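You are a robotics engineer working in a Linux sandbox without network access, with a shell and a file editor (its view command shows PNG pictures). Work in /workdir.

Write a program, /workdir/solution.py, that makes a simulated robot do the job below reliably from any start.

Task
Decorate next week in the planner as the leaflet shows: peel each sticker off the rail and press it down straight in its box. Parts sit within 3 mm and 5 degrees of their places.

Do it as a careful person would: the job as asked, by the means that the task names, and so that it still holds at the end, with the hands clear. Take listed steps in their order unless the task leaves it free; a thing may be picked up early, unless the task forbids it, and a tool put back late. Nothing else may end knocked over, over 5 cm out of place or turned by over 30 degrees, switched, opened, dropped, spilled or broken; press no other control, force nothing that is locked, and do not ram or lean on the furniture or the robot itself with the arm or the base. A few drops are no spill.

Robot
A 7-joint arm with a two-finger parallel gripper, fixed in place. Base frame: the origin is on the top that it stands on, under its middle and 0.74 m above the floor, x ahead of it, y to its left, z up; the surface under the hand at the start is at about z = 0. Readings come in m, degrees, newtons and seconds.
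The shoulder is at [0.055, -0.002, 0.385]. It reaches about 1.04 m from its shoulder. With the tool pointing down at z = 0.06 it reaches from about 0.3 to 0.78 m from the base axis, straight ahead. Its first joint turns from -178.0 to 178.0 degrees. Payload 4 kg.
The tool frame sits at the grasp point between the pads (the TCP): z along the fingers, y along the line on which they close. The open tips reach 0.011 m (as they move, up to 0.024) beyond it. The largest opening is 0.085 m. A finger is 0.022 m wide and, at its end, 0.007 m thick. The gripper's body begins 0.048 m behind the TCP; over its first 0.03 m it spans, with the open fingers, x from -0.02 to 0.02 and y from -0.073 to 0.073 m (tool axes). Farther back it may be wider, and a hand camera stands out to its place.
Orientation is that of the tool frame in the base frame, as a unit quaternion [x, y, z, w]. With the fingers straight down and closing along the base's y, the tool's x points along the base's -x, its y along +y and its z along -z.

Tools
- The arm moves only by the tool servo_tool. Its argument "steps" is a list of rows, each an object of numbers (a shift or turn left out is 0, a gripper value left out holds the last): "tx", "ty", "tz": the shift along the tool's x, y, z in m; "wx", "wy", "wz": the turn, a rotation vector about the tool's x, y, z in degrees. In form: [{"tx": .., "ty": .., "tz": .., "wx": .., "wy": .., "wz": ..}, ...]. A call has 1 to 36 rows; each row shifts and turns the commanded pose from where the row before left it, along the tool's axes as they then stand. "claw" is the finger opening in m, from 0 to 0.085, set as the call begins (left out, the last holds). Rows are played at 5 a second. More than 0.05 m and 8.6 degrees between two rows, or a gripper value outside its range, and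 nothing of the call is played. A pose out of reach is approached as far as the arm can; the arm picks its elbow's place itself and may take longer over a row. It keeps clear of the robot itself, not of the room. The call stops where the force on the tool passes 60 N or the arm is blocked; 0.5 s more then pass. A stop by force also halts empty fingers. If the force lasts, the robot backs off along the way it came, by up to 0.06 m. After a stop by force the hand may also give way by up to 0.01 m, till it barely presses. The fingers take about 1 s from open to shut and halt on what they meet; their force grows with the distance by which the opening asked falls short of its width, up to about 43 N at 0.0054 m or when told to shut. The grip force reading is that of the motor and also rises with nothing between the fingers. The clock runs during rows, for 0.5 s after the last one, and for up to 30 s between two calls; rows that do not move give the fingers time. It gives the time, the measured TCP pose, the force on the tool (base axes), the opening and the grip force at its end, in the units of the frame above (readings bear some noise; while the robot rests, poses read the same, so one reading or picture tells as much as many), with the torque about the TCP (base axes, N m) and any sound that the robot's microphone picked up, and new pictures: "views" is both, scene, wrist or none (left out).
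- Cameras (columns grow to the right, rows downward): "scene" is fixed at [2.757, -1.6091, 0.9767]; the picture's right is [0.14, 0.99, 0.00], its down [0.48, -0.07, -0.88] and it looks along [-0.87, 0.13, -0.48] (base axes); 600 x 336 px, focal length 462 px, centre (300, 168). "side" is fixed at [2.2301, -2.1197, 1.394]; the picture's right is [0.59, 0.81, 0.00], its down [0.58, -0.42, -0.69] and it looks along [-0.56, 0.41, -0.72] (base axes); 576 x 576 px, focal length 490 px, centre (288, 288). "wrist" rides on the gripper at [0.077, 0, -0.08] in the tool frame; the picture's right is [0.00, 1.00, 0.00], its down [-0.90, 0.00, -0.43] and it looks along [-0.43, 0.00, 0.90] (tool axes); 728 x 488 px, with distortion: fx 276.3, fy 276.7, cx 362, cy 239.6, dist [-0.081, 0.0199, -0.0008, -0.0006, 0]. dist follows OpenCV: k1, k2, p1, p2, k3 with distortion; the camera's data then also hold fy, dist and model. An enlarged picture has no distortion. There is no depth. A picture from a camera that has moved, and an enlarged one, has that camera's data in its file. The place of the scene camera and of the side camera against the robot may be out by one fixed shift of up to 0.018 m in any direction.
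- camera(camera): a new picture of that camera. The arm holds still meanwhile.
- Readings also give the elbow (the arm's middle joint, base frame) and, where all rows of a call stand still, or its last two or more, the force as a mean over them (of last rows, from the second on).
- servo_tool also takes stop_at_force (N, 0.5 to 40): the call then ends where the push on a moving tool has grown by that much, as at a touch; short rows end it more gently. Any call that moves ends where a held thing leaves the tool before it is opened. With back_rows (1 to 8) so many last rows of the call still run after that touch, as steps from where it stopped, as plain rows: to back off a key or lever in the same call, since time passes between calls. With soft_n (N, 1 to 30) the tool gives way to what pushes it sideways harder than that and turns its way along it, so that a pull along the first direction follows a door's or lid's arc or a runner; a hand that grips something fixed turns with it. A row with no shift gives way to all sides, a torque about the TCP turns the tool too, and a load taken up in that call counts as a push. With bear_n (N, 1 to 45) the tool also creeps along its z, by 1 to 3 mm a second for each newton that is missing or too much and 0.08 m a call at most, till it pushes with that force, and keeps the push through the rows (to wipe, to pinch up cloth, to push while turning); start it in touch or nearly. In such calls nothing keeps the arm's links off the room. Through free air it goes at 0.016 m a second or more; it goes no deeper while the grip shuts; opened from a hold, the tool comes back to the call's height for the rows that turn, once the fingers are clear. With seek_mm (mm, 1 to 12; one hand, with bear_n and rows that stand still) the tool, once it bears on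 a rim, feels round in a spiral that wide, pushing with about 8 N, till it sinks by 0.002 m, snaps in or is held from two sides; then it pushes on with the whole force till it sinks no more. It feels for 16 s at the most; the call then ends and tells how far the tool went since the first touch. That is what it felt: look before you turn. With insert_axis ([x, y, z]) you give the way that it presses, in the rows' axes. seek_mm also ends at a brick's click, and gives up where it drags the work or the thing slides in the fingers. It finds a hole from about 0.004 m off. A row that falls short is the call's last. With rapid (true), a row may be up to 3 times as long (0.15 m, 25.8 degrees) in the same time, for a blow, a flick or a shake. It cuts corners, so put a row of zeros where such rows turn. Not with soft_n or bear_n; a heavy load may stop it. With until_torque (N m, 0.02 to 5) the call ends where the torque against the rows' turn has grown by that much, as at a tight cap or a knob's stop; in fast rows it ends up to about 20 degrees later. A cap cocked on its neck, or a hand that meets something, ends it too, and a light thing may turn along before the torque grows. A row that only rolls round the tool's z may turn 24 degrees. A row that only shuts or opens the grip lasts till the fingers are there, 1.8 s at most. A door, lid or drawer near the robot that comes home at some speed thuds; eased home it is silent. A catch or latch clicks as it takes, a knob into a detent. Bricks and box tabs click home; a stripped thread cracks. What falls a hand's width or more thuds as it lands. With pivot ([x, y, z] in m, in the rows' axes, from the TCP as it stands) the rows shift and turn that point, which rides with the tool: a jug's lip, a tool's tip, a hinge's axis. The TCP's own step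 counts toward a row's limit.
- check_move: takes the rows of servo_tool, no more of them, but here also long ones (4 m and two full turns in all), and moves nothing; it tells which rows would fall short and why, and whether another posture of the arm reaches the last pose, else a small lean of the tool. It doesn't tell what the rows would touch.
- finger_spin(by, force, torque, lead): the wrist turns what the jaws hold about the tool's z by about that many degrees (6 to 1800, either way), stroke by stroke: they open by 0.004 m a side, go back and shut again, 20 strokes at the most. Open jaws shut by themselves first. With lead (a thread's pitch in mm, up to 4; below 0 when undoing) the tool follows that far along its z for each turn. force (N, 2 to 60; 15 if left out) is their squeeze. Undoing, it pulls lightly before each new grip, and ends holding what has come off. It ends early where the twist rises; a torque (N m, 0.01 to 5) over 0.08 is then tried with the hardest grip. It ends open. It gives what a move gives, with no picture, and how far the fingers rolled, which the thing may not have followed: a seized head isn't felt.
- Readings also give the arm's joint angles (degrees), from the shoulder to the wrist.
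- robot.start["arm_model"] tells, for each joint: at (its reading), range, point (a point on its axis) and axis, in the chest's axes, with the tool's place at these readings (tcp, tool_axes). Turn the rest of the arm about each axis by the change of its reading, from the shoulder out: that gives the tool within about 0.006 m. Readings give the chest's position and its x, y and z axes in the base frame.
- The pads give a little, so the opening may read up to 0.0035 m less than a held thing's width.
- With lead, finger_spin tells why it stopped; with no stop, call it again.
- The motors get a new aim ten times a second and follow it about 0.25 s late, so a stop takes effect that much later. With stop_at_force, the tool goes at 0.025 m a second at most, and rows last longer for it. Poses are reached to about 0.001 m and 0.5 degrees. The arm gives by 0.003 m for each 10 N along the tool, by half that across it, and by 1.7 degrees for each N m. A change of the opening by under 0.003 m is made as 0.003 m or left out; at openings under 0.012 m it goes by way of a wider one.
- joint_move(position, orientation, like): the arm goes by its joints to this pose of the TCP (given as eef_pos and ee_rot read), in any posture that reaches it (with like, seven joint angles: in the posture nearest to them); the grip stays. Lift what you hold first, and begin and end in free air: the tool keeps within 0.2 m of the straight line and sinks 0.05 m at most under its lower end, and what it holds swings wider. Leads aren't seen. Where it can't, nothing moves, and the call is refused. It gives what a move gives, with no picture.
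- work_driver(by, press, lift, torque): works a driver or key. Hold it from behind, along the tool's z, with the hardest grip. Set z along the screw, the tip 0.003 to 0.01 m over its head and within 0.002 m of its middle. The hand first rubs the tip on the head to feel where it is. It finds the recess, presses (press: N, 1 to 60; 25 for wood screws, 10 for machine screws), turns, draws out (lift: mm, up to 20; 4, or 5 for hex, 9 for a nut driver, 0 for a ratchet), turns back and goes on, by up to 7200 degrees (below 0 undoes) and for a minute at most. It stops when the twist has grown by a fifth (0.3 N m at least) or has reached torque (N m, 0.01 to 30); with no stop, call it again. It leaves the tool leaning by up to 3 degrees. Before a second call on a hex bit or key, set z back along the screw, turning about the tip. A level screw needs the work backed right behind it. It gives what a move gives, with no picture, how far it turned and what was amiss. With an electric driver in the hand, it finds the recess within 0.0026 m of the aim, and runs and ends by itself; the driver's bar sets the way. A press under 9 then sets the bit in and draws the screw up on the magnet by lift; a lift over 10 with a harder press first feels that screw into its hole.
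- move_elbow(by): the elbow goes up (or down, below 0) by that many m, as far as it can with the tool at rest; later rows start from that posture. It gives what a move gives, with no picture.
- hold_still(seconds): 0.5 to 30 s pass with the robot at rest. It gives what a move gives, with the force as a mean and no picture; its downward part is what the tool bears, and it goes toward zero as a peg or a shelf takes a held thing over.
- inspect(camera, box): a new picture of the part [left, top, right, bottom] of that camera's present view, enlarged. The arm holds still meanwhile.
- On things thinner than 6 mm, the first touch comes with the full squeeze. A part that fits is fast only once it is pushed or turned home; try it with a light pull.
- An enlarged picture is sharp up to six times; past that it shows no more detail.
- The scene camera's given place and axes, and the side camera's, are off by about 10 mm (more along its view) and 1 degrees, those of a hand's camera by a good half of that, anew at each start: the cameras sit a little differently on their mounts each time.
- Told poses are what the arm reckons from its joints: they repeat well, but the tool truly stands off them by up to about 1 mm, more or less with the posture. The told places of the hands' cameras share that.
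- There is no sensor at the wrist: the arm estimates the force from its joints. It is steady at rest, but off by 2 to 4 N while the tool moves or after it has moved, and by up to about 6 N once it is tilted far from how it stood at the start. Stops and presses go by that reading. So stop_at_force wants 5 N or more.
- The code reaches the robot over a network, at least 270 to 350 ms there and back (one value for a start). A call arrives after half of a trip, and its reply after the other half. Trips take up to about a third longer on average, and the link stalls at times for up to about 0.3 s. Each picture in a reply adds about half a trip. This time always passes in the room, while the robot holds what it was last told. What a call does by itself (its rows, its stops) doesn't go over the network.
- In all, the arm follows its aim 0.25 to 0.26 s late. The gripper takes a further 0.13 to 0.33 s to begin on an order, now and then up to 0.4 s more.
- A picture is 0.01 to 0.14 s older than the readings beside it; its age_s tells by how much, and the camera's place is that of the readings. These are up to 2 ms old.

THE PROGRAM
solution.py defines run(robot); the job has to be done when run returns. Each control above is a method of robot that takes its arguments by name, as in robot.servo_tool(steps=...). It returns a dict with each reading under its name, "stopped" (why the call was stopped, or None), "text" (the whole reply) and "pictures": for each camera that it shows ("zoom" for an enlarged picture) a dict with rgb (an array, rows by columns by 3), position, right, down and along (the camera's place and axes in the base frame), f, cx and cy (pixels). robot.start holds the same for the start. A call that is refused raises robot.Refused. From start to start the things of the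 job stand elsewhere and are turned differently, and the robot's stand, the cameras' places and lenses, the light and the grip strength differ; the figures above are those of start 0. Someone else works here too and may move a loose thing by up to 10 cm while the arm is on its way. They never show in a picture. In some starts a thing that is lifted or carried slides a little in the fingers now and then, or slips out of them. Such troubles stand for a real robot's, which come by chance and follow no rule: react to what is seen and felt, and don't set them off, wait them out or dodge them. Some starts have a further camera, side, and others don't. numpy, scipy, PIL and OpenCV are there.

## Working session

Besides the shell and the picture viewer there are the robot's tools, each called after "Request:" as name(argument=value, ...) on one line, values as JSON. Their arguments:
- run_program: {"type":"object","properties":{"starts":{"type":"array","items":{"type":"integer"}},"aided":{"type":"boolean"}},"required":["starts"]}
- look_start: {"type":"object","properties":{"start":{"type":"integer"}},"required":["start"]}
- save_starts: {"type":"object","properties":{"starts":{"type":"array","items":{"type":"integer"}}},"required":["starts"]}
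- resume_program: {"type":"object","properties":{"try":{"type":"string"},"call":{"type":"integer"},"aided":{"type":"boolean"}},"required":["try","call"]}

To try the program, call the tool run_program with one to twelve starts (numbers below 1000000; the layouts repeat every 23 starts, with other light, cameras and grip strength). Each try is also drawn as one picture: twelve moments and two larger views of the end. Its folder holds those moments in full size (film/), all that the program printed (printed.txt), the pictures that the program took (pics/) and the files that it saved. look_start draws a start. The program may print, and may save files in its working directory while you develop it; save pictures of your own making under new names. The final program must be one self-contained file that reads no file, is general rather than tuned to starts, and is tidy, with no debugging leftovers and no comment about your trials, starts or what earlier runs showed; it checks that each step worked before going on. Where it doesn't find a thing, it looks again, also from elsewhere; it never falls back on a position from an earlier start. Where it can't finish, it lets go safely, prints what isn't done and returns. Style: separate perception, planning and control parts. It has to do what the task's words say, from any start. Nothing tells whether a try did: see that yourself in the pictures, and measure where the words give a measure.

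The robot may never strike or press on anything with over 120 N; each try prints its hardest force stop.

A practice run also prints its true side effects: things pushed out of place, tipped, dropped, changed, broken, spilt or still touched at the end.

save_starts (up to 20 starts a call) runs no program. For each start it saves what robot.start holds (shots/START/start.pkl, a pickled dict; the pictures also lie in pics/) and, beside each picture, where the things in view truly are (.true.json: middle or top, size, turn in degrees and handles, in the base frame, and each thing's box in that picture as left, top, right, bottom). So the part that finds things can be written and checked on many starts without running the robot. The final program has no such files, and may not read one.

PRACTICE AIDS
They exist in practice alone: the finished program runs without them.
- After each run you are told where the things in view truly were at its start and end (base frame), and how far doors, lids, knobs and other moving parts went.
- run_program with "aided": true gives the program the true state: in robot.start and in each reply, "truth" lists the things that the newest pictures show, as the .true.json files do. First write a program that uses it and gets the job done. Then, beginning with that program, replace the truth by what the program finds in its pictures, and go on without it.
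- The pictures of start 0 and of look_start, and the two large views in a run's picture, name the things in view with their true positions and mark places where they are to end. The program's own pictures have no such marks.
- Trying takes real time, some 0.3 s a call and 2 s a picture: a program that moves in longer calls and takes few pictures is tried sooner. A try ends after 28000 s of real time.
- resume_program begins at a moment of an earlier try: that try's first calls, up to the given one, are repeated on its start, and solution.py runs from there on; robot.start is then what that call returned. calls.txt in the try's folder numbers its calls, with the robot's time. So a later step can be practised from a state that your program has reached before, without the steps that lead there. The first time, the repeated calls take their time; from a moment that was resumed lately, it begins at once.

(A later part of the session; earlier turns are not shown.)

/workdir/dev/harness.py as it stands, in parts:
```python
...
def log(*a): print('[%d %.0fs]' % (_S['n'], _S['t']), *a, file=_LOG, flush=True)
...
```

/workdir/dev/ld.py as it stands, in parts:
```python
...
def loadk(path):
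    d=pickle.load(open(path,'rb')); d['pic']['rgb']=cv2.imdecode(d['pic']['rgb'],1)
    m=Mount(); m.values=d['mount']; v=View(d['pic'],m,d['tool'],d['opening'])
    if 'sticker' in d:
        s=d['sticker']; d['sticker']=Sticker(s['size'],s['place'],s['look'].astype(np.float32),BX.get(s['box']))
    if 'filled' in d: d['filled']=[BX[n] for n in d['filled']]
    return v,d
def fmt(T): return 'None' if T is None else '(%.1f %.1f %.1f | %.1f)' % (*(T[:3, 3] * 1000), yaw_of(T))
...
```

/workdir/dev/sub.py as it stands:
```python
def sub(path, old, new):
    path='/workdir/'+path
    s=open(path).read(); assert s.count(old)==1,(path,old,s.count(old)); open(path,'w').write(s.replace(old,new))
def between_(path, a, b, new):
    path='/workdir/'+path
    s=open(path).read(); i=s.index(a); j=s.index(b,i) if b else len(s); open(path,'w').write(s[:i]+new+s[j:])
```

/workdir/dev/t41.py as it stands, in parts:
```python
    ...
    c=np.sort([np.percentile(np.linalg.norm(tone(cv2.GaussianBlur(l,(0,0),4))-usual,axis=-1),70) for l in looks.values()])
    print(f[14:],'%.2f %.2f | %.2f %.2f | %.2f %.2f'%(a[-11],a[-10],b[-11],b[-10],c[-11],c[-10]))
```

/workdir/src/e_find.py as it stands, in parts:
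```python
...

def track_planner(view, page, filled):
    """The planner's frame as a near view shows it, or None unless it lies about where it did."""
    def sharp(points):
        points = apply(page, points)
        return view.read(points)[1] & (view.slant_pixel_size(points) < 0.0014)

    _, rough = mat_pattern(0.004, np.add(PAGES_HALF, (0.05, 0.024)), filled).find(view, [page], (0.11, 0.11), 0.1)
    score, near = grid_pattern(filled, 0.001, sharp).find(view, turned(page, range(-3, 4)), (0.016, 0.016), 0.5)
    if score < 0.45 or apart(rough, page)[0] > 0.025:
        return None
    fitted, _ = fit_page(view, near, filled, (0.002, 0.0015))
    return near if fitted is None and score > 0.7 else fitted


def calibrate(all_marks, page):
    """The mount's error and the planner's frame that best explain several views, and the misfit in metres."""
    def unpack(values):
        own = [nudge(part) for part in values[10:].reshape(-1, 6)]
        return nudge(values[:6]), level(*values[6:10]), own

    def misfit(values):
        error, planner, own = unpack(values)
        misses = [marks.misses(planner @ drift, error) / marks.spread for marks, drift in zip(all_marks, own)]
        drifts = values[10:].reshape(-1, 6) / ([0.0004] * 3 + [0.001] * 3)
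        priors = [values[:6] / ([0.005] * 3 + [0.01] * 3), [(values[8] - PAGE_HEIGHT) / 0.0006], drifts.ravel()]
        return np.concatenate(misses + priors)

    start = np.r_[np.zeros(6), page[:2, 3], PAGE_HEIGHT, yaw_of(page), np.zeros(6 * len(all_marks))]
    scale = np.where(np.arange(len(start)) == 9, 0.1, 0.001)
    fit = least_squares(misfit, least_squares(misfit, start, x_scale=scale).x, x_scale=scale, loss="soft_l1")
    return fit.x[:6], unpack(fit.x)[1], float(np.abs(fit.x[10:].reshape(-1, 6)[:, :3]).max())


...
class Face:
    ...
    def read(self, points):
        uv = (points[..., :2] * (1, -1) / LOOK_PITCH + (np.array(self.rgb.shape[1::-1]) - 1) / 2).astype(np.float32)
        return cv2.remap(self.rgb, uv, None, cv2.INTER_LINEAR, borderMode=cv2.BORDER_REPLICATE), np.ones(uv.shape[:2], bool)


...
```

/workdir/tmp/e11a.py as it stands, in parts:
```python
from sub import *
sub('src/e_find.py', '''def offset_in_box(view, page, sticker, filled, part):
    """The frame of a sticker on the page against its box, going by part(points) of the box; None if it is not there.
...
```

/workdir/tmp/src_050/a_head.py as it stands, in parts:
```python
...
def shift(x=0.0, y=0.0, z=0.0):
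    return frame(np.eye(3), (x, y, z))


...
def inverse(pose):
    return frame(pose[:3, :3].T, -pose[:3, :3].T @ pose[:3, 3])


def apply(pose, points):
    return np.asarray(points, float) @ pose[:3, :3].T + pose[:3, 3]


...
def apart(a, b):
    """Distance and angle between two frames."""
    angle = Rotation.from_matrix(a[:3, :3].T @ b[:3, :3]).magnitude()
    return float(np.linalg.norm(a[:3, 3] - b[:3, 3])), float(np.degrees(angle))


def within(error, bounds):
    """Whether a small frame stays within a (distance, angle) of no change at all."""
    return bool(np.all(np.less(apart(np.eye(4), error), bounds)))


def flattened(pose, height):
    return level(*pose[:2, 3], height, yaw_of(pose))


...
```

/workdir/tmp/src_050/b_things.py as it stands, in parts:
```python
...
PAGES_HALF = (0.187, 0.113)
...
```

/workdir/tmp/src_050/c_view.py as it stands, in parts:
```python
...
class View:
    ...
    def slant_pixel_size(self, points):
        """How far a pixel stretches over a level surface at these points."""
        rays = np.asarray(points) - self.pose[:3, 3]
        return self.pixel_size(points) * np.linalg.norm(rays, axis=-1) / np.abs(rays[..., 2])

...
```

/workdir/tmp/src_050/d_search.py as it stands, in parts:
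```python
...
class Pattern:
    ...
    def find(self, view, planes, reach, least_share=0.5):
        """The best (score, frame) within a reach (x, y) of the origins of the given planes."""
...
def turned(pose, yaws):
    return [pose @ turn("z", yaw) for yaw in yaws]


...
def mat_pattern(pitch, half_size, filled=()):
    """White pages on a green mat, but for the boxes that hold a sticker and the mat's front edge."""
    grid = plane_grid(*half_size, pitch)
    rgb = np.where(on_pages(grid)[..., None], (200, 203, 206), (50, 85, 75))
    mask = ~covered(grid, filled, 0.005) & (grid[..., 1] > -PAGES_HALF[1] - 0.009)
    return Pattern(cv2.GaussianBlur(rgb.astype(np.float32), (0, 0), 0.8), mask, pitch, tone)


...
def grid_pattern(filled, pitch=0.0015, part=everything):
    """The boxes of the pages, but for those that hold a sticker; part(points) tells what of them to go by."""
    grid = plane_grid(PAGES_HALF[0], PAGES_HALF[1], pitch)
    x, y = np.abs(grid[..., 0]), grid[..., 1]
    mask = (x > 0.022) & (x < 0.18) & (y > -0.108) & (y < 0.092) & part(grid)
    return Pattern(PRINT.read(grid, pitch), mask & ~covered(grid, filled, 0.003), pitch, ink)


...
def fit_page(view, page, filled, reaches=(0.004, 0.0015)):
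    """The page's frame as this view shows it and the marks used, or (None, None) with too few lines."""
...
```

```bash
cd /workdir; python3 dev/sm.py 052 all | cut -c1-700; grep -E "seat|track|TROUBLE|plan " runs/052_start4/log.txt | cut -c1-170 | head -40
```

```text
## 052_start4 survey calls [25 [] [231 480s] end real 1568
   brown 0/60+45/68 S0.3,-1.5,0.4 trk7,0,0 o-6,-0.8,0.8 trk-7.4,-2.5,0.4 S-3.1,-3.7,-1.2 S0.7,-1.3,-0.4 trk6,0,0 o-5.3,-0.7,-0.4 trk-5.9,-0.3,0 S-1.5,-2.3,0.4 S-1.3,-1,-0.4 trk7,0,0 o-7.5,-0.1,0.4 trk-7.6,-3.1,0.5 S-3.3,-3.5,-0.4 <it does not stay in its box> 0/60+45/68 S2.3,-1.4,-0.4 S0,-1.5,-0.4 trk7,0,0 o-6.5,-0.4,-0.4 trk-7.2,0.3,0 trk6,0,0 S-7.6,-2.9,0.8 trk-6,-0.1,0 S-2.7,-2.6,-0.4 trk5,0,0 S-4.2,-1,0.4 trk-4.8,0,0 trk6,0,0 S-7.7,-1.3,0.4 trk-6.4,-0.2,0 <it does not stay in its box> 0/60+45/68 S4,1.2,-0.8 S0.7,-3.8,-0.4 trk6,0,0 S-5.5,-0.9,0.8 trk-5.8,0.1,0 S-2,-2,-0.4 S3.5,-0.2,-0.4 S-0.1,-2.5,0.8 <it does not stay in its box> 0/60+45/68 S3.7,-0.5,-0.4 S2,-1,-0.4 trk6,0,0 S-4.2,0.2,0.
## 052_start25 survey calls [27 [] [73 158s] end real 338
   blue 0/-21-55/68 S1,-0.3,-0.4 o1,-0.3,-0.4 o1.2,-0.2,0.4 s18 o1.2,-0.2,0.4 L1,-0.5,-0.4 L1,-0.5,-0.4 TRUE0.5,-0.1,0
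## 052_start41 survey calls [32 [] [78 170s] end real 365
   blue 0/-21-55/68 S0.5,-1,0.4 o0.5,-1,-0.4 o0.5,-1.3,-0.4 s0 o0.5,-1,-0.4 L0.2,-1.2,-0.4 L0.2,-1.2,0 TRUE-0.3,-0.8,0
## 052_start42 survey calls [25 [] [72 158s] end real 314
   brown 0/60+45/68 S0.2,-1.5,0a197 o0.4,-1.5,0.4a263 o0.5,-1.2,0a60 s16 o0.2,-1.5,0a151 L0,-1.5,-0.4 L0,-1.5,-0.4 TRUE0.5,-1.3,0
## 052_start48 survey calls [30 [] [80 171s] end real 379
   blue 0/-18-55/68 S1.3,-0.7,-0.8 S-0.3,-1.7,0.4 o0.3,-1.7,0.4 o0.3,-2,0.4 s0 o0.3,-1.7,0.8 L0,-2,0.4 L0,-2,0.4 TRUE0.5,-1.6,1
## 052_start64 survey calls [25 [] [71 160s] end real 336
   blue 0/-18-55/68 S0.8,-0.5,0 o0.8,-0.5,0 o1,0.3,0.4 s23 o1,0.3,0.8 L0.5,0,0.4 L0.5,0,0.4 TRUE0.5,-0.1,0
## 052_start71 survey calls [26 [] [76 170s] end real 384
   blue 0/-18-55/68 S1.2,1.2,0 S-0.3,-1,-0.4 o-0.3,-1,-0.4 o0,-1,-0.4 s22 o0,-1,-0.8 L-0.3,-1,-0.4 L-0.3,-1,-0.4 TRUE-0.3,-0.8,-1
## 052_start87 survey calls [29 [] [79 176s] end real 386
   blue 0/-18-55/68 S-1.2,0.2,0.4 S-0.5,-0.2,0.4 o-0.5,-0.2,0.8 o-0.5,-0.2,0.8 s0 o-0.5,-0.2,0.8 L-0.7,-0.5,0.4 L-0.7,-0.5,0.4 TRUE-1,-0.1,1
## 052_start1152 survey calls [26 [] [72 156s] end real 331
   blue 0/-21-55/76 S0,-1.2,-0.4 o0,-1.2,-0.4 o0,-1.5,-0.4 s27 o0.3,-1.2,0.4 L-0.3,-1.5,-0.4 L-0.3,-1.5,-0.4 TRUE-0.3,-0.8,0
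## 052_start1191 survey calls [25 [] [75 164s] end real 361
   blue 0/-18-55/68 S1,0,0.4 S0.7,-1.8,-0.4 o0.7,-1.8,-0.4 o0.5,-1.7,-0.8 s1 o0.7,-1.8,-0.4 L0.5,-1.7,-0.4 L0.5,-1.7,-0.4 TRUE0.5,-1.6,0
[25 61s] plan 0/45 side 1 tilts 35/68 [-47.  62.   0. 108. -46.  73. 109.]
[25 61s] plan 0/60 side 1 tilts 45/68 [ 13.  81.   0.  48. -96.  49.  75.]
[25 61s] plan 0/60 side 1 tilts 45/68 [ 13.  81.   0.  48. -96.  49.  75.]
[43 97s] track (0.8 -0.8 1.6 | 0.0) 0.94
[46 103s] seat0 0.87 (0.3 -1.5 0.0 | 0.4) a326 T(-1.2 5.2 5.4 | 0.1) t0 pg (-0.3 -0.3 1.4 | -0.0) 0.79 lag 2.2 
[49 107s] track (7.0 -0.0 0.0 | -0.0) 0.77
[49 107s] seat5 0.88 (-6.0 -0.8 0.0 | 0.8) a511 T(-8.2 2.4 3.8 | 0.1) t0 pg (7.0 -0.0 0.0 | -0.0) 0.77 lag 4.3 
[53 114s] track (-7.4 -2.5 1.1 | 0.4) 0.87
[55 118s] seat0 0.88 (-3.1 -3.7 0.0 | -1.2) a442 T(-4.3 4.1 5.6 | -0.3) t1 pg (0.1 0.1 1.2 | -0.0) 0.78 lag -0.0 
[59 126s] seat0 0.86 (0.7 -1.3 0.0 | -0.4) a326 T(-0.4 6.3 5.7 | -0.3) t1 pg (-0.3 -0.1 1.0 | 0.1) 0.81 lag 1.3 
[62 130s] track (6.0 0.0 0.0 | -0.0) 0.76
[62 130s] seat5 0.87 (-5.3 -0.7 0.0 | -0.4) a574 T(-7.1 2.8 3.8 | -0.3) t0 pg (6.0 0.0 0.0 | -0.0) 0.76 lag 2.6 
[66 138s] track (-5.9 -0.3 1.3 | -0.0) 0.86
[68 142s] seat0 0.87 (-1.5 -2.3 0.0 | 0.4) a376 T(-3.1 5.1 5.5 | 0.6) t3 pg (-0.2 0.1 1.3 | 0.0) 0.80 lag 0.3 
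[72 150s] seat0 0.86 (-1.3 -1.0 0.0 | -0.4) a338 T(-2.2 7.2 5.5 | 0.6) t3 pg (0.1 -0.0 1.2 | 0.0) 0.80 lag 0.5 
[75 154s] track (7.0 0.0 0.0 | 0.0) 0.77
[75 154s] seat6 0.87 (-7.5 -0.1 0.0 | 0.4) a529 T(-9.3 3.0 3.8 | 0.6) t0 pg (7.0 0.0 0.0 | 0.0) 0.77 lag 2.2 
[79 162s] track (-7.6 -3.1 1.4 | 0.5) 0.86
[81 166s] seat0 0.87 (-3.3 -3.5 0.0 | -0.4) a417 T(-3.8 4.1 6.4 | 0.1) t10 pg (0.0 -0.1 1.4 | -0.0) 0.77 lag 0.4 
[84 174s] TROUBLE it does not stay in its box
[92 193s] plan 0/60 side 1 tilts 45/68 [-21.  57.   0. 115. -97.  61. 146.]
[99 208s] seat0 0.86 (2.3 -1.4 0.0 | -0.4) a325 T(1.3 5.9 5.4 | 0.1) t0 pg (0.1 -0.4 1.3 | -0.0) 0.78 lag 2.0 
[103 215s] seat0 0.86 (-0.0 -1.5 0.0 | -0.4) a354 T(-1.6 5.9 5.5 | 0.1) t0 pg (0.2 0.2 1.3 | 0.0) 0.79 lag 0.6 
[106 220s] track (7.0 -0.0 0.0 | 0.0) 0.75
[106 220s] seat5 0.87 (-6.5 -0.4 0.0 | -0.4) a607 T(-7.9 2.4 2.8 | 0.1) t0 pg (7.0 -0.0 0.0 | 0.0) 0.75 lag 2.7 
[110 228s] track (-7.2 0.3 1.3 | -0.0) 0.87
[112 231s] track (6.0 0.0 0.0 | -0.0) 0.76
[112 231s] seat0 0.87 (-7.6 -2.9 0.0 | 0.8) a520 T(-10.2 4.3 6.8 | 0.1) t2 pg (6.0 0.0 0.0 | -0.0) 0.76 lag -0.5 
[114 235s] track (-6.0 -0.1 1.3 | 0.0) 0.86
[116 239s] seat0 0.87 (-2.7 -2.6 0.0 | -0.4) a431 T(-3.7 4.4 6.5 | 0.1) t4 pg (-0.5 -0.1 1.3 | 0.1) 0.76 lag -0.5 
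[120 247s] track (5.0 0.0 0.0 | 0.0) 0.77
[120 247s] seat0 0.85 (-4.2 -1.0 0.0 | 0.4) a381 T(-5.9 5.8 6.8 | 0.1) t1 pg (5.0 0.0 0.0 | 0.0) 0.77 lag 0.1 
[122 251s] track (-4.8 -0.0 1.3 | 0.0) 0.87
[124 254s] track (6.0 0.0 0.0 | -0.0) 0.76
[124 254s] seat0 0.87 (-7.7 -1.3 0.0 | 0.4) a499 T(-9.9 5.8 6.8 | 0.0) t4 pg (6.0 0.0 0.0 | -0.0) 0.76 lag 0.2 
[126 258s] track (-6.4 -0.2 1.2 | 0.0) 0.86
[127 262s] TROUBLE it does not stay in its box
[135 281s] plan 0/60 side 1 tilts 45/68 [-21.  57.   0. 115. -97.  61. 146.]
[139 290s] track (0.8 -0.8 1.6 | 0.0) 0.96
[142 296s] seat0 0.85 (4.0 1.2 0.0 | -0.8) a369 T(2.2 7.3 5.5 | 0.0) t6 pg (-0.5 -0.5 1.2 | -0.0) 0.78 lag 1.5 
```

```bash
cd /workdir; cat src/d_search.py; cat dev/ld.py; ls runs/052_start4/*.pkl | head -20; python3 - <<'E'
import pickle,cv2,numpy as np
ims=[cv2.imdecode(pickle.load(open(f'/workdir/runs/052_start4/{n}.pkl','rb'))['pic']['rgb'],1)[...,::-1] for n in ('046_seat0','049_seat5')]
cv2.imwrite('/workdir/pics/a.png',np.hstack(ims))
E
```

```text
def tone(rgb, pitch=None):
    """Log brightness and two log colour ratios: a change of light or colour cast only adds to them."""
    r, g, b = np.moveaxis(np.log(np.asarray(rgb, np.float32) + 12), -1, 0)
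    return np.stack([(r + g + b) / 7.5, r - g, b - (r + g) / 2], -1)


def ink(rgb, pitch):
    """How much darker each pixel is than the paper around it, up to the darkness of a printed line."""
    grey = rgb.mean(-1)
    size = 2 * round(0.004 / pitch) + 1
    paper = cv2.morphologyEx(grey, cv2.MORPH_CLOSE, np.ones((size, size), np.uint8))
    return cv2.GaussianBlur(np.minimum(1 - grey / (paper + 1), 0.35), (0, 0), 1.0)[..., None]


def whiteness(rgb, pitch):
    return np.log(rgb.min(-1, keepdims=True) + 12)


def whiter(rgb, pitch):
    """Whether each pixel is whiter or less white than those around it, however faintly."""
    white = whiteness(rgb, pitch)
    return np.tanh((cv2.GaussianBlur(white, (0, 0), 1.0) - cv2.GaussianBlur(white, (0, 0), 0.01 / pitch)) / 0.15)[..., None]


class Pattern:
    """The expected look of a flat thing, to be searched for in a view."""

    HIDDEN = -1.0  # the score of a place of which the view shows too little

    def __init__(self, rgb, mask, pitch, describe):
        self.pitch, self.describe = pitch, describe
        self.features = describe(rgb.astype(np.float32), pitch)
        self.mask = mask.astype(np.float32)
        self.half = (np.array(mask.shape[::-1]) - 1) / 2 * pitch

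    def scores(self, rgb, shown, least_share):
        """Normalised correlation at every offset, over the pixels that the view shows."""
        def slide(a, b):
            return cv2.matchTemplate(a, b, cv2.TM_CCORR)

        shown = shown.astype(np.float32)
        count = np.maximum(slide(shown, self.mask), 1)
        product = power = own_power = 0
        for seen, own in zip(np.moveaxis(self.describe(rgb, self.pitch), -1, 0), np.moveaxis(self.features, -1, 0)):
            seen, own = seen - seen.mean(), own - own.mean()
            seen_sum, own_sum = slide(seen * shown, self.mask), slide(shown, own * self.mask)
            product = product + slide(seen * shown, own * self.mask) - seen_sum * own_sum / count
            power = power + slide(seen * seen * shown, self.mask) - seen_sum ** 2 / count
            own_power = own_power + slide(shown, own * own * self.mask) - own_sum ** 2 / count
        share = count / self.mask.sum()
        score = product / np.sqrt(np.maximum(power, 0.1 * own_power).clip(1e-6) * own_power.clip(1e-6))
        return np.where(share >= least_share, score * share ** 0.2, self.HIDDEN)

    def find(self, view, planes, reach, least_share=0.5):
        """The best (score, frame) within a reach (x, y) of the origins of the given planes."""
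        grid = plane_grid(self.half[0] + reach[0], self.half[1] + reach[1], self.pitch)
        best = (self.HIDDEN, planes[0])
        for plane in planes:
            scores = self.scores(*view.read(apply(plane, grid)), least_share)
            row, column = np.unravel_index(np.argmax(scores), scores.shape)
            if scores[row, column] > best[0]:
                x, y = column - (scores.shape[1] - 1) / 2, (scores.shape[0] - 1) / 2 - row
                best = (float(scores[row, column]), plane @ shift(x * self.pitch, y * self.pitch))
        return best


def turned(pose, yaws):
    return [pose @ turn("z", yaw) for yaw in yaws]


class Print:
    """The printed lines of the planner's pages."""

    PITCH, HALF = 0.0001, (0.2, 0.12)
    PAPER, LINE, BAND = (220, 220, 220), (105, 110, 120), (85, 100, 150)

    def __init__(self):
        columns, rows = (2 * round(half / self.PITCH) + 1 for half in self.HALF)
        sheet = np.full((rows, columns, 3), self.PAPER, np.uint8)
        for box in BOXES:
            w, h = box.outline
            cv2.rectangle(sheet, self._pixel(box.x - w, box.y + h), self._pixel(box.x + w, box.y - h), self.LINE, 4)
            if box.size == TALL:
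                cv2.rectangle(sheet, self._pixel(box.x - w, box.y + h + 0.0023),
                              self._pixel(box.x + w, box.y + h + 0.0007), self.BAND, -1)
        self.levels = [sheet]
        for _ in range(5):
            self.levels.append(cv2.pyrDown(self.levels[-1]))

    def _pixel(self, x, y):
        return round((x + self.HALF[0]) / self.PITCH), round((self.HALF[1] - y) / self.PITCH)

    def read(self, points, blur):
        """Colours at a 2D array of page points, as blurred as pixels of that size show them."""
        index = int(np.clip(round(np.log2(blur / self.PITCH)), 0, len(self.levels) - 1))
        uv = (points[..., :2] * (1, -1) + self.HALF) / (self.PITCH * 2 ** index)
        return cv2.remap(self.levels[index], uv.astype(np.float32), None, cv2.INTER_LINEAR,
                         borderMode=cv2.BORDER_REPLICATE).astype(np.float32)


PRINT = Print()


def on_pages(points):
    x, y = np.abs(points[..., 0]), np.abs(points[..., 1])
    return (x > SPIRAL_HALF_WIDTH) & (x < PAGES_HALF[0]) & (y < PAGES_HALF[1])


def covered(points, boxes, margin):
    hidden = np.zeros(points.shape[:-1], bool)
    for box in boxes:
        hidden |= box.covers(points, margin)
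    return hidden


def mat_pattern(pitch, half_size, filled=()):
    """White pages on a green mat, but for the boxes that hold a sticker and the mat's front edge."""
    grid = plane_grid(*half_size, pitch)
    rgb = np.where(on_pages(grid)[..., None], (200, 203, 206), (50, 85, 75))
    mask = ~covered(grid, filled, 0.005) & (grid[..., 1] > -PAGES_HALF[1] - 0.009)
    return Pattern(cv2.GaussianBlur(rgb.astype(np.float32), (0, 0), 0.8), mask, pitch, tone)


def everything(points):
    return np.ones(points.shape[:-1], bool)


def grid_pattern(filled, pitch=0.0015, part=everything):
    """The boxes of the pages, but for those that hold a sticker; part(points) tells what of them to go by."""
    grid = plane_grid(PAGES_HALF[0], PAGES_HALF[1], pitch)
    x, y = np.abs(grid[..., 0]), grid[..., 1]
    mask = (x > 0.022) & (x < 0.18) & (y > -0.108) & (y < 0.092) & part(grid)
    return Pattern(PRINT.read(grid, pitch), mask & ~covered(grid, filled, 0.003), pitch, ink)


@dataclass
class LineMarks:
    """Where a view shows printed lines: rays from the camera, and the lines that they should meet."""
    told: np.ndarray
    rays: np.ndarray
    points: np.ndarray
    normals: np.ndarray
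    spread: np.ndarray

    def misses(self, page, mount_error):
        camera = inverse(page) @ self.told @ mount_error
        directions = self.rays @ camera[:3, :3].T
        hits = camera[:3, 3] - directions * (camera[2, 3] / directions[:, 2])[:, None]
        return ((hits - self.points) * self.normals).sum(1)

    def both_ways(self):
        """How many marks there are on the scarcer of the two line directions."""
        upright = int((np.abs(self.normals[:, 0]) > 0.5).sum())
        return min(upright, len(self.normals) - upright)


def line_probes():
    """Middles and normals of short pieces of the boxes' left, right and upper lines."""
    probes = set()
    for box in BOXES:
        w, h = box.outline
        for side, share in itertools.product((-1, 1), (-0.45, 0.45)):
            x = np.clip(box.x + side * (w + 0.00085), 0.005 - PAGES_HALF[0], PAGES_HALF[0] - 0.005)
            probes.add((round(x, 5), round(box.y + share * h, 4), 1, 0))
        for x in np.arange(-w + 0.01, w, 0.0195):
            probes.add((round(box.x + x, 4), round(box.y + h, 4), 0, 1))
            if box.size != TALL:
                probes.add((round(box.x + x, 4), round(box.y - h, 4), 0, 1))
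    probes = np.array(sorted(probes))
    zeros = np.zeros((len(probes), 1))
    return np.hstack([probes[:, :2], zeros]), np.hstack([probes[:, 2:], zeros])


def mark_lines(view, page, filled, reach):
    """Find each printed line within a reach of where the page's frame puts it."""
    step, half_width = 0.0002, 18
    points, normals = line_probes()
    slack = round(reach / step)
    across = np.arange(-half_width - slack, half_width + slack + 1) * step
    tangents = normals[:, [1, 0, 2]]
    spots = (points[:, None, None] + normals[:, None, None] * across[None, None, :, None]
             + tangents[:, None, None] * np.linspace(-0.006, 0.006, 9)[None, :, None, None])
    flat = spots.reshape(-1, len(across), 3)
    colours, shown = view.read(apply(page, flat))
    shown = (shown & ~covered(flat, filled, 0.0003)).reshape(len(points), -1).all(1)
    profiles = np.log(colours.mean(-1) + 5).reshape(spots.shape[:3]).mean(1)
    slope = np.linspace(-1, 1, 2 * half_width + 1)
    slope /= np.linalg.norm(slope)

    def detrend(rows):
        rows = rows - rows.mean(-1, keepdims=True)
        return rows - (rows @ slope)[..., None] * slope

    kept, offsets, spread = [], [], []
    for i in np.flatnonzero(shown):
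        pixel = 0.001 / np.linalg.norm(np.subtract(*view.pixels(apply(page, [points[i], points[i] + 0.001 * normals[i]]))))
        own = PRINT.read(spots[i, 4:5], pixel * 0.7).mean(-1)
        own = detrend(np.log(cv2.GaussianBlur(own, (0, 0), 0.4 * pixel / step)[0, slack:len(across) - slack] + 5))
        windows = detrend(np.lib.stride_tricks.sliding_window_view(profiles[i], len(own)))
        gains = windows @ own / (own @ own)
        scores = gains * np.linalg.norm(own) / (np.linalg.norm(windows, axis=1) + 1e-6)
        k = int(np.argmax(np.where((gains > 0.3) & (gains < 2.5), scores * np.minimum(gains, 1), -1)))
        if 0 < k < len(scores) - 1 and scores[k] > 0.8 and 0.3 < gains[k] < 2.5:
            kept.append(i)
            offsets.append((peak_of(gains, k) - slack) * step)
            spread.append(0.0001 + 0.15 * pixel)
    found = apply(inverse(view.pose) @ page, points[kept] + normals[kept] * np.array(offsets)[:, None])
    return LineMarks(view.told, found, points[kept], normals[kept], np.array(spread))


def peak_of(values, index):
    """The place, finer than one sample, of the peak at or beside an index."""
    index = int(np.clip(index - 1 + np.argmax(values[index - 1:index + 2]), 1, len(values) - 2))
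    before, middle, after = values[index - 1:index + 2]
    return index + float(np.clip((after - before) / (2 * max(2 * middle - before - after, 1e-9)), -1, 1))


def fit_page(view, page, filled, reaches=(0.004, 0.0015)):
    """The page's frame as this view shows it and the marks used, or (None, None) with too few lines."""
    marks = None
    for reach in reaches:
        marks = mark_lines(view, page, filled, reach)
        if marks.both_ways() < 2 or len(marks.rays) < 6:
            return None, None

        def misfit(values):
            misses = marks.misses(page @ nudge(values), view.mount.error) / marks.spread
            return np.r_[misses, values[2:5] / (0.001, 0.003, 0.003)]

        fit = least_squares(misfit, np.zeros(6), loss="soft_l1", x_scale=0.001)
        page = page @ nudge(fit.x)
    return (page, marks) if np.median(np.abs(fit.fun[:-3])) < 2 else (None, None)
import glob,pickle,sys,os,time
for _f in sorted(glob.glob('/workdir/src/[a-y]_*.py')): exec(compile(open(_f).read(),_f,'exec'))
np.set_printoptions(precision=4, suppress=True, linewidth=170)
def loadv(path,mount=None,opening=0.0):
    d=pickle.load(open(path,'rb'))
    tool=frame(Rotation.from_quat(d['ee_rot']).as_matrix(),d['eef_pos'])
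    v=View(d['pic'],mount,tool,d.get('gap',opening)); v.truth=d.get('truth'); return v
def show(ims,cols=3,w=600,name='a'):
    out=[]
    for im in ims:
        im=np.clip(im,0,255).astype(np.uint8)
        if im.ndim==2: im=np.dstack([im]*3)
        out.append(cv2.resize(im,(w,max(1,int(im.shape[0]*w/im.shape[1]))),interpolation=cv2.INTER_AREA if w<im.shape[1] else cv2.INTER_LINEAR))
    h=max(i.shape[0] for i in out); out=[cv2.copyMakeBorder(i,0,h-i.shape[0]+2,0,2,0) for i in out]
    while len(out)%cols: out.append(out[0]*0)
    cv2.imwrite(f'/workdir/pics/{name}.png',np.vstack([np.hstack(out[i:i+cols]) for i in range(0,len(out),cols)])[:,:,::-1])
BX={b.name:b for b in BOXES}
def loadk(path):
    d=pickle.load(open(path,'rb')); d['pic']['rgb']=cv2.imdecode(d['pic']['rgb'],1)
    m=Mount(); m.values=d['mount']; v=View(d['pic'],m,d['tool'],d['opening'])
    if 'sticker' in d:
        s=d['sticker']; d['sticker']=Sticker(s['size'],s['place'],s['look'].astype(np.float32),BX.get(s['box']))
    if 'filled' in d: d['filled']=[BX[n] for n in d['filled']]
    return v,d
def fmt(T): return 'None' if T is None else '(%.1f %.1f %.1f | %.1f)' % (*(T[:3, 3] * 1000), yaw_of(T))
import json
_CAM=frame(np.column_stack([(0,1,0),(-0.9026,0,-0.4305),(-0.4305,0,0.9026)]),(0.077,0,-0.08))
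def loadp(path,mount,opening=0.0):
    j=json.load(open(path+'.json')); j['rgb']=cv2.imread(path+'.png')[:,:,::-1]
    m=Mount(); m.values=mount
    v=View(j,m); return View(j,m,v.told@inverse(_CAM),opening)
def overlay(v,P,marks=None):
    im=v.rgb.copy(); im[v.clear==0]=im[v.clear==0]*0.6+np.array([90,0,0])
    if marks is not None:
        for p,n in zip(v.pixels(apply(P,marks.points)),marks.normals): cv2.circle(im,tuple(np.round(p).astype(int)),2,(0,200,0) if n[0] else (255,0,255),-1)
    return im
runs/052_start4/003_spot.pkl
runs/052_start4/017_spot.pkl
runs/052_start4/021_leaflet.pkl
runs/052_start4/023_rail.pkl
runs/052_start4/025_rail.pkl
runs/052_start4/030_onrail.pkl
runs/052_start4/046_seat0.pkl
runs/052_start4/049_seat5.pkl
runs/052_start4/055_seat0.pkl
runs/052_start4/059_seat0.pkl
runs/052_start4/062_seat5.pkl
runs/052_start4/068_seat0.pkl
runs/052_start4/072_seat0.pkl
runs/052_start4/075_seat6.pkl
runs/052_start4/081_seat0.pkl
runs/052_start4/090_spot.pkl
runs/052_start4/099_seat0.pkl
runs/052_start4/103_seat0.pkl
runs/052_start4/106_seat5.pkl
runs/052_start4/112_seat0.pkl
```

View /workdir/pics/a.png

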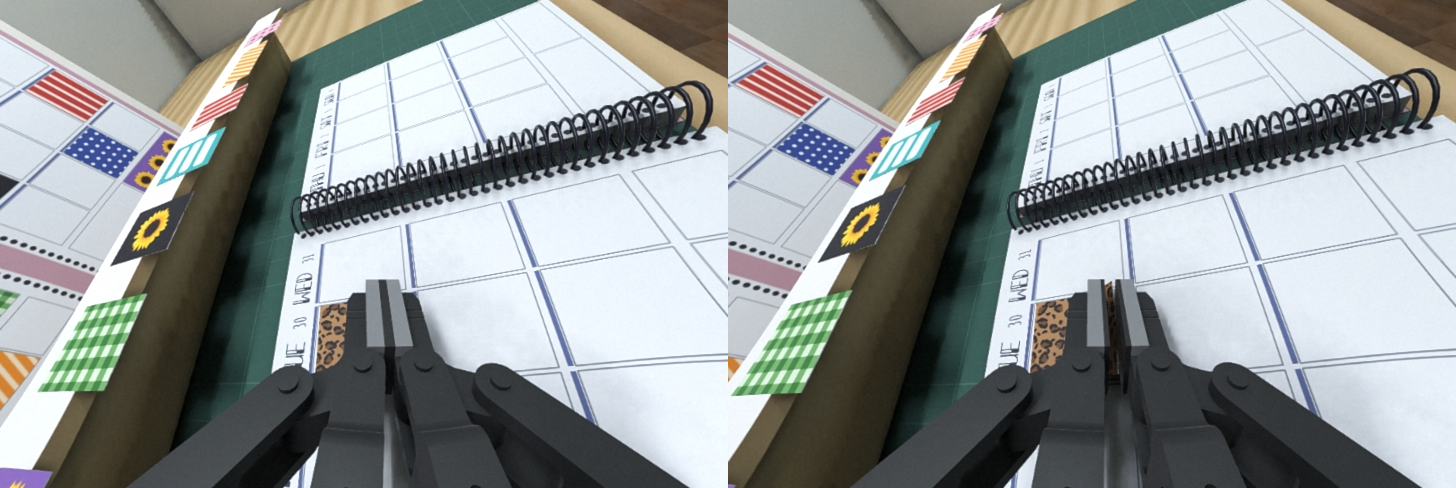

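```bash
cd /workdir; grep -hE "pg \(-?[0-9]+\.0 -?[0-9]+\.0 -?0\.0 \| -?[0-9]\.0\)" runs/0{34,46,50,51}*/log.txt | wc -l; grep -h " pg " runs/0{34,46,50,51}*/log.txt | wc -l;  grep -E "pg \(-?[0-9]+\.0 -?[0-9]+\.0 -?0\.0 \| -?[0-9]\.0\)" runs/0{34,46,50,51}*/log.txt | sed 's/a[0-9]* .*pg/pg/' | cut -c1-130 | head -20; grep -h "track None" runs/0{34,46,50,51,52}*/log.txt | wc -l; cat > dev/t90.py <<'E'
exec(open('ld.py').read())
for n in ('046_seat0','049_seat5','062_seat5','112_seat0'):
    v,d=loadk(f'../runs/052_start4/{n}.pkl')
    if n=='046_seat0': P=flattened(d['page'],d['page'][2,3]-0.0014); print('z',P[2,3])
    filled=d['filled']+[d['sticker'].box]
    for dz in (-0.0015,0,0.0015,0.003):
        page=shift(z=dz)@P
        def sharp(points):
            points = apply(page, points)
            return v.read(points)[1] & (v.slant_pixel_size(points) < 0.0014)
        t=time.time()
        score, near = grid_pattern(filled, 0.001, sharp).find(v, turned(page, range(-3, 4)), (0.016, 0.016), 0.5)
        t1=time.time(); f,m=fit_page(v,near,filled,(0.002,0.0015)); t2=time.time(); g,m2=fit_page(v,page,filled,(0.002,0.0015))
        B=d['sticker'].box.place; rel=lambda T: fmt(None if T is None else inverse(P@B)@T@B)
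        print(n,dz,'%.2f'%score,rel(near),rel(f),m and len(m.rays),'prior',rel(g),m2 and len(m2.rays),'%.2f %.2f'%(t1-t,t2-t1))
E
cd dev; python3 t90.py
```

```text
6
1190
runs/034_start119/log.txt:[380 761s] seat4 0.88 (-2.5 0.8 0.0 | 0.0) pg (3.0 0.0 0.0 | -0.0) 0.76 lag 4.6 
runs/034_start119/log.txt:[390 777s] seat4 0.87 (-3.2 -0.3 0.0 | 0.4) pg (3.0 0.0 0.0 | -0.0) 0.74 lag 4.6 
runs/046_start71/log.txt:[90 181s] seat13 0.80 (0.0 0.0 0.0 | -0.4) pg (-0.0 0.0 0.0 | 0.0) 0.94 lag 1.2 
runs/050_start1250/log.txt:[204 427s] lies 0.96 (-1.7 -0.2 0.0 | -0.4) pg (-0.0 -0.0 -0.0 | -0.0) 0.99 lag 1.3 
runs/050_start1279/log.txt:[234 459s] seat5 0.95 (-0.8 1.2 0.0 | 0.4) pg (0.0 -0.0 -0.0 | 0.0) 0.90 lag 4.5 
runs/051_start1239/log.txt:[54 116s] seat13 0.93 (-0.5 0.2 0.0 | 0.4) pg (-0.0 0.0 -0.0 | -0.0) 0.95 lag 1.6 
0
z 0.021421439896248166
046_seat0 -0.0015 0.72 (6.0 -0.0 -1.5 | -0.0) (-0.0 -0.0 1.2 | 0.0) 85 prior (-0.0 0.0 1.2 | -0.0) 85 0.18 0.07
046_seat0 0 0.80 (3.0 0.0 0.0 | -0.0) (0.0 0.0 1.2 | 0.0) 84 prior (0.0 0.0 1.2 | 0.0) 85 0.17 0.06
046_seat0 0.0015 0.86 (1.0 -0.0 1.5 | -0.0) (-0.0 0.0 1.2 | 0.0) 85 prior (-0.0 -0.0 1.2 | 0.0) 85 0.18 0.06
046_seat0 0.003 0.86 (-0.0 -0.0 3.0 | -0.0) (0.0 -0.0 1.2 | 0.0) 85 prior (0.0 -0.0 1.2 | 0.0) 85 0.18 0.06
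049_seat5 -0.0015 0.69 (8.0 -0.0 -1.5 | -0.0) (0.2 -0.3 1.1 | 0.0) 83 prior (0.2 -0.3 1.1 | 0.0) 83 0.18 0.06
049_seat5 0 0.77 (6.0 -0.0 0.0 | -0.0) (0.2 -0.3 1.1 | 0.0) 83 prior (0.2 -0.3 1.1 | 0.0) 83 0.18 0.06
049_seat5 0.0015 0.80 (3.0 0.0 1.5 | -0.0) None None prior (0.2 -0.3 1.1 | 0.0) 83 0.18 0.02
049_seat5 0.003 0.81 (1.0 -0.0 3.0 | -0.0) (0.2 -0.3 1.1 | 0.0) 83 prior (0.2 -0.3 1.1 | 0.0) 83 0.18 0.06
062_seat5 -0.0015 0.69 (6.9 -3.3 -1.5 | 1.0) None None prior (1.6 -0.9 -2.5 | -0.1) 40 0.17 0.02
062_seat5 0 0.75 (4.9 -3.4 0.0 | 1.0) None None prior (-0.8 -2.6 0.9 | 0.4) 51 0.17 0.02
062_seat5 0.0015 0.77 (3.0 -2.0 1.5 | -0.0) None None prior (-0.8 -2.6 0.9 | 0.4) 51 0.17 0.02
062_seat5 0.003 0.76 (1.0 -2.0 3.0 | -0.0) None None prior (-0.8 -2.6 0.9 | 0.4) 51 0.17 0.02
112_seat0 -0.0015 0.68 (6.0 -5.3 -1.5 | 1.0) None None prior (0.6 -3.9 -1.5 | 0.9) 35 0.17 0.03
112_seat0 0 0.76 (4.0 -5.4 0.0 | 1.0) None None prior (-0.0 0.8 -0.7 | -0.1) 31 0.17 0.02
112_seat0 0.0015 0.80 (1.0 -5.4 1.5 | 1.0) None None prior (0.8 -0.6 -3.0 | -0.2) 39 0.17 0.02
112_seat0 0.003 0.81 (-1.0 -5.5 3.0 | 1.0) (-1.9 -5.7 1.2 | 1.0) 61 prior (0.7 -0.7 -2.6 | -0.2) 39 0.17 0.05
```

```bash
cd /workdir; cat > dev/e11c_.py <<'E'
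from sub import *
between_('src/e_find.py', '''def track_planner(view, page, filled):''', '''def calibrate(all_marks''', '''def track_planner(view, page, filled):
    """The planner's frame as a near view shows it, or None unless it lies about where it did."""
    def sharp(points):
        points = apply(page, points)
        return view.read(points)[1] & (view.slant_pixel_size(points) < 0.0014)

    _, rough = mat_pattern(0.004, np.add(PAGES_HALF, (0.05, 0.024)), filled).find(view, [page], (0.11, 0.11), 0.1)
    if apart(rough, page)[0] > 0.025:
        return None
    pattern, reaches = grid_pattern(filled, 0.001, sharp), (0.002, 0.0015)
    fits = [fit_page(view, page, filled, reaches)]
    for height in (0, 0.002, -0.002, 0.004, 0.001, 0.003):  # in a grazing view, a small error of height shifts the lines far
        score, near = pattern.find(view, turned(shift(z=height) @ page, range(-3, 4)), (0.016, 0.016), 0.5)
        if score < 0.45 and not height:
            return None
        fits = sorted([fit for fit in fits + [fit_page(view, near, filled, reaches)] if fit[1]], key=lambda fit: -len(fit[1].rays))
        if len(fits) > 1 and within(inverse(fits[0][0]) @ fits[1][0], (0.0005, 0.3)):
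            break
    return fits[0][0] if fits else None


''')
E
cd dev; python3 e11c_.py; cat > t91.py <<'E'
exec(open('ld.py').read())
import re
for d0 in sys.argv[1:]:
  for run in sorted(glob.glob('../runs/'+d0)):
    L=open(run+'/log.txt').read()
    z0=float(re.findall(r' planner \(\S+ \S+ (\S+) ',L.split('=====')[0])[-1])/1000
    z0=float(re.findall(r'calib .*?\(\S+ \S+ (\S+) ',L)[-1])/1000
    prev=None; n=0; T=0; out=[]
    for f in sorted(glob.glob(run+'/*_seat*.pkl')+glob.glob(run+'/*_lies.pkl')):
        v,d=loadk(f); B=d['sticker'].box.place
        prior=flattened(d['page'] if prev is None or apart(prev,d['page'])[0]>0.012 else prev,z0)
        t=time.time(); r=track_planner(v,prior,d['filled']+[d['sticker'].box]); T+=time.time()-t; n+=1
        prev=d['page'] if r is None else r
        if r is None or apart(r@B,d['page']@B)[0]>0.0005: out.append(os.path.basename(f)[:-4]+fmt(None if r is None else inverse(d['page']@B)@r@B))
    print(run[8:],n,'%.2f s'%(T/max(n,1)),' '.join(out),flush=True)
E
(timeout 280 python3 t91.py '052*' '051*' '050_start11*' '034_start119' > ../tmp/f1.txt 2>&1 & timeout 280 python3 t91.py '050_start12*' '050_start13*' > ../tmp/f2.txt 2>&1; wait); cat ../tmp/f1.txt ../tmp/f2.txt
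```

```text
052_start1152 6 0.29 s 
052_start1191 7 0.29 s 
052_start25 6 0.28 s 
052_start4 34 0.47 s 049_seat5(-6.8 -0.3 1.3 | 0.0) 062_seat5(-6.1 -0.2 1.1 | 0.0) 075_seat6(-7.0 0.1 1.3 | 0.0) 106_seat5(-7.0 0.2 1.3 | -0.0) 112_seat0(-6.0 -0.4 1.4 | -0.0) 120_seat0(-5.1 -0.3 1.4 | 0.0) 124_seat0(-6.1 -0.3 1.3 | 0.0) 150_seat0(-5.9 -0.4 1.2 | 0.0) 188_seat0(-5.8 -0.1 1.5 | 0.0) 192_seat0(-6.0 0.0 1.3 | 0.0) 200_seat0(-4.2 -0.2 1.3 | 0.0) 207_seat5(-8.3 0.0 1.3 | -0.1) 211_seat13(-5.8 0.2 1.2 | 0.0)
052_start41 6 0.30 s 
052_start42 6 0.31 s 
052_start48 7 0.29 s 
052_start64 6 0.29 s 
052_start71 7 0.28 s 
052_start87 7 0.28 s 
051_start1152 0 0.00 s 
051_start1191 24 0.28 s 
051_start1206 21 0.29 s 
051_start1239 16 0.30 s 
051_start1250 17 0.31 s 
051_start1279 24 0.29 s 
051_start1303 19 0.29 s 
051_start1324 18 0.26 s 
050_start1152 75 0.31 s 
050_start1191 55 0.29 s 
034_start119 61 0.30 s 380_seat4(-2.9 -0.0 0.1 | -0.0) 390_seat4(-3.1 -0.0 0.2 | -0.0)
050_start1206 68 0.31 s 
050_start1239 59 0.31 s 
050_start1250 82 0.32 s 
050_start1279 57 0.31 s 
050_start1303 65 0.32 s 
050_start1324 64 0.30 s 
```

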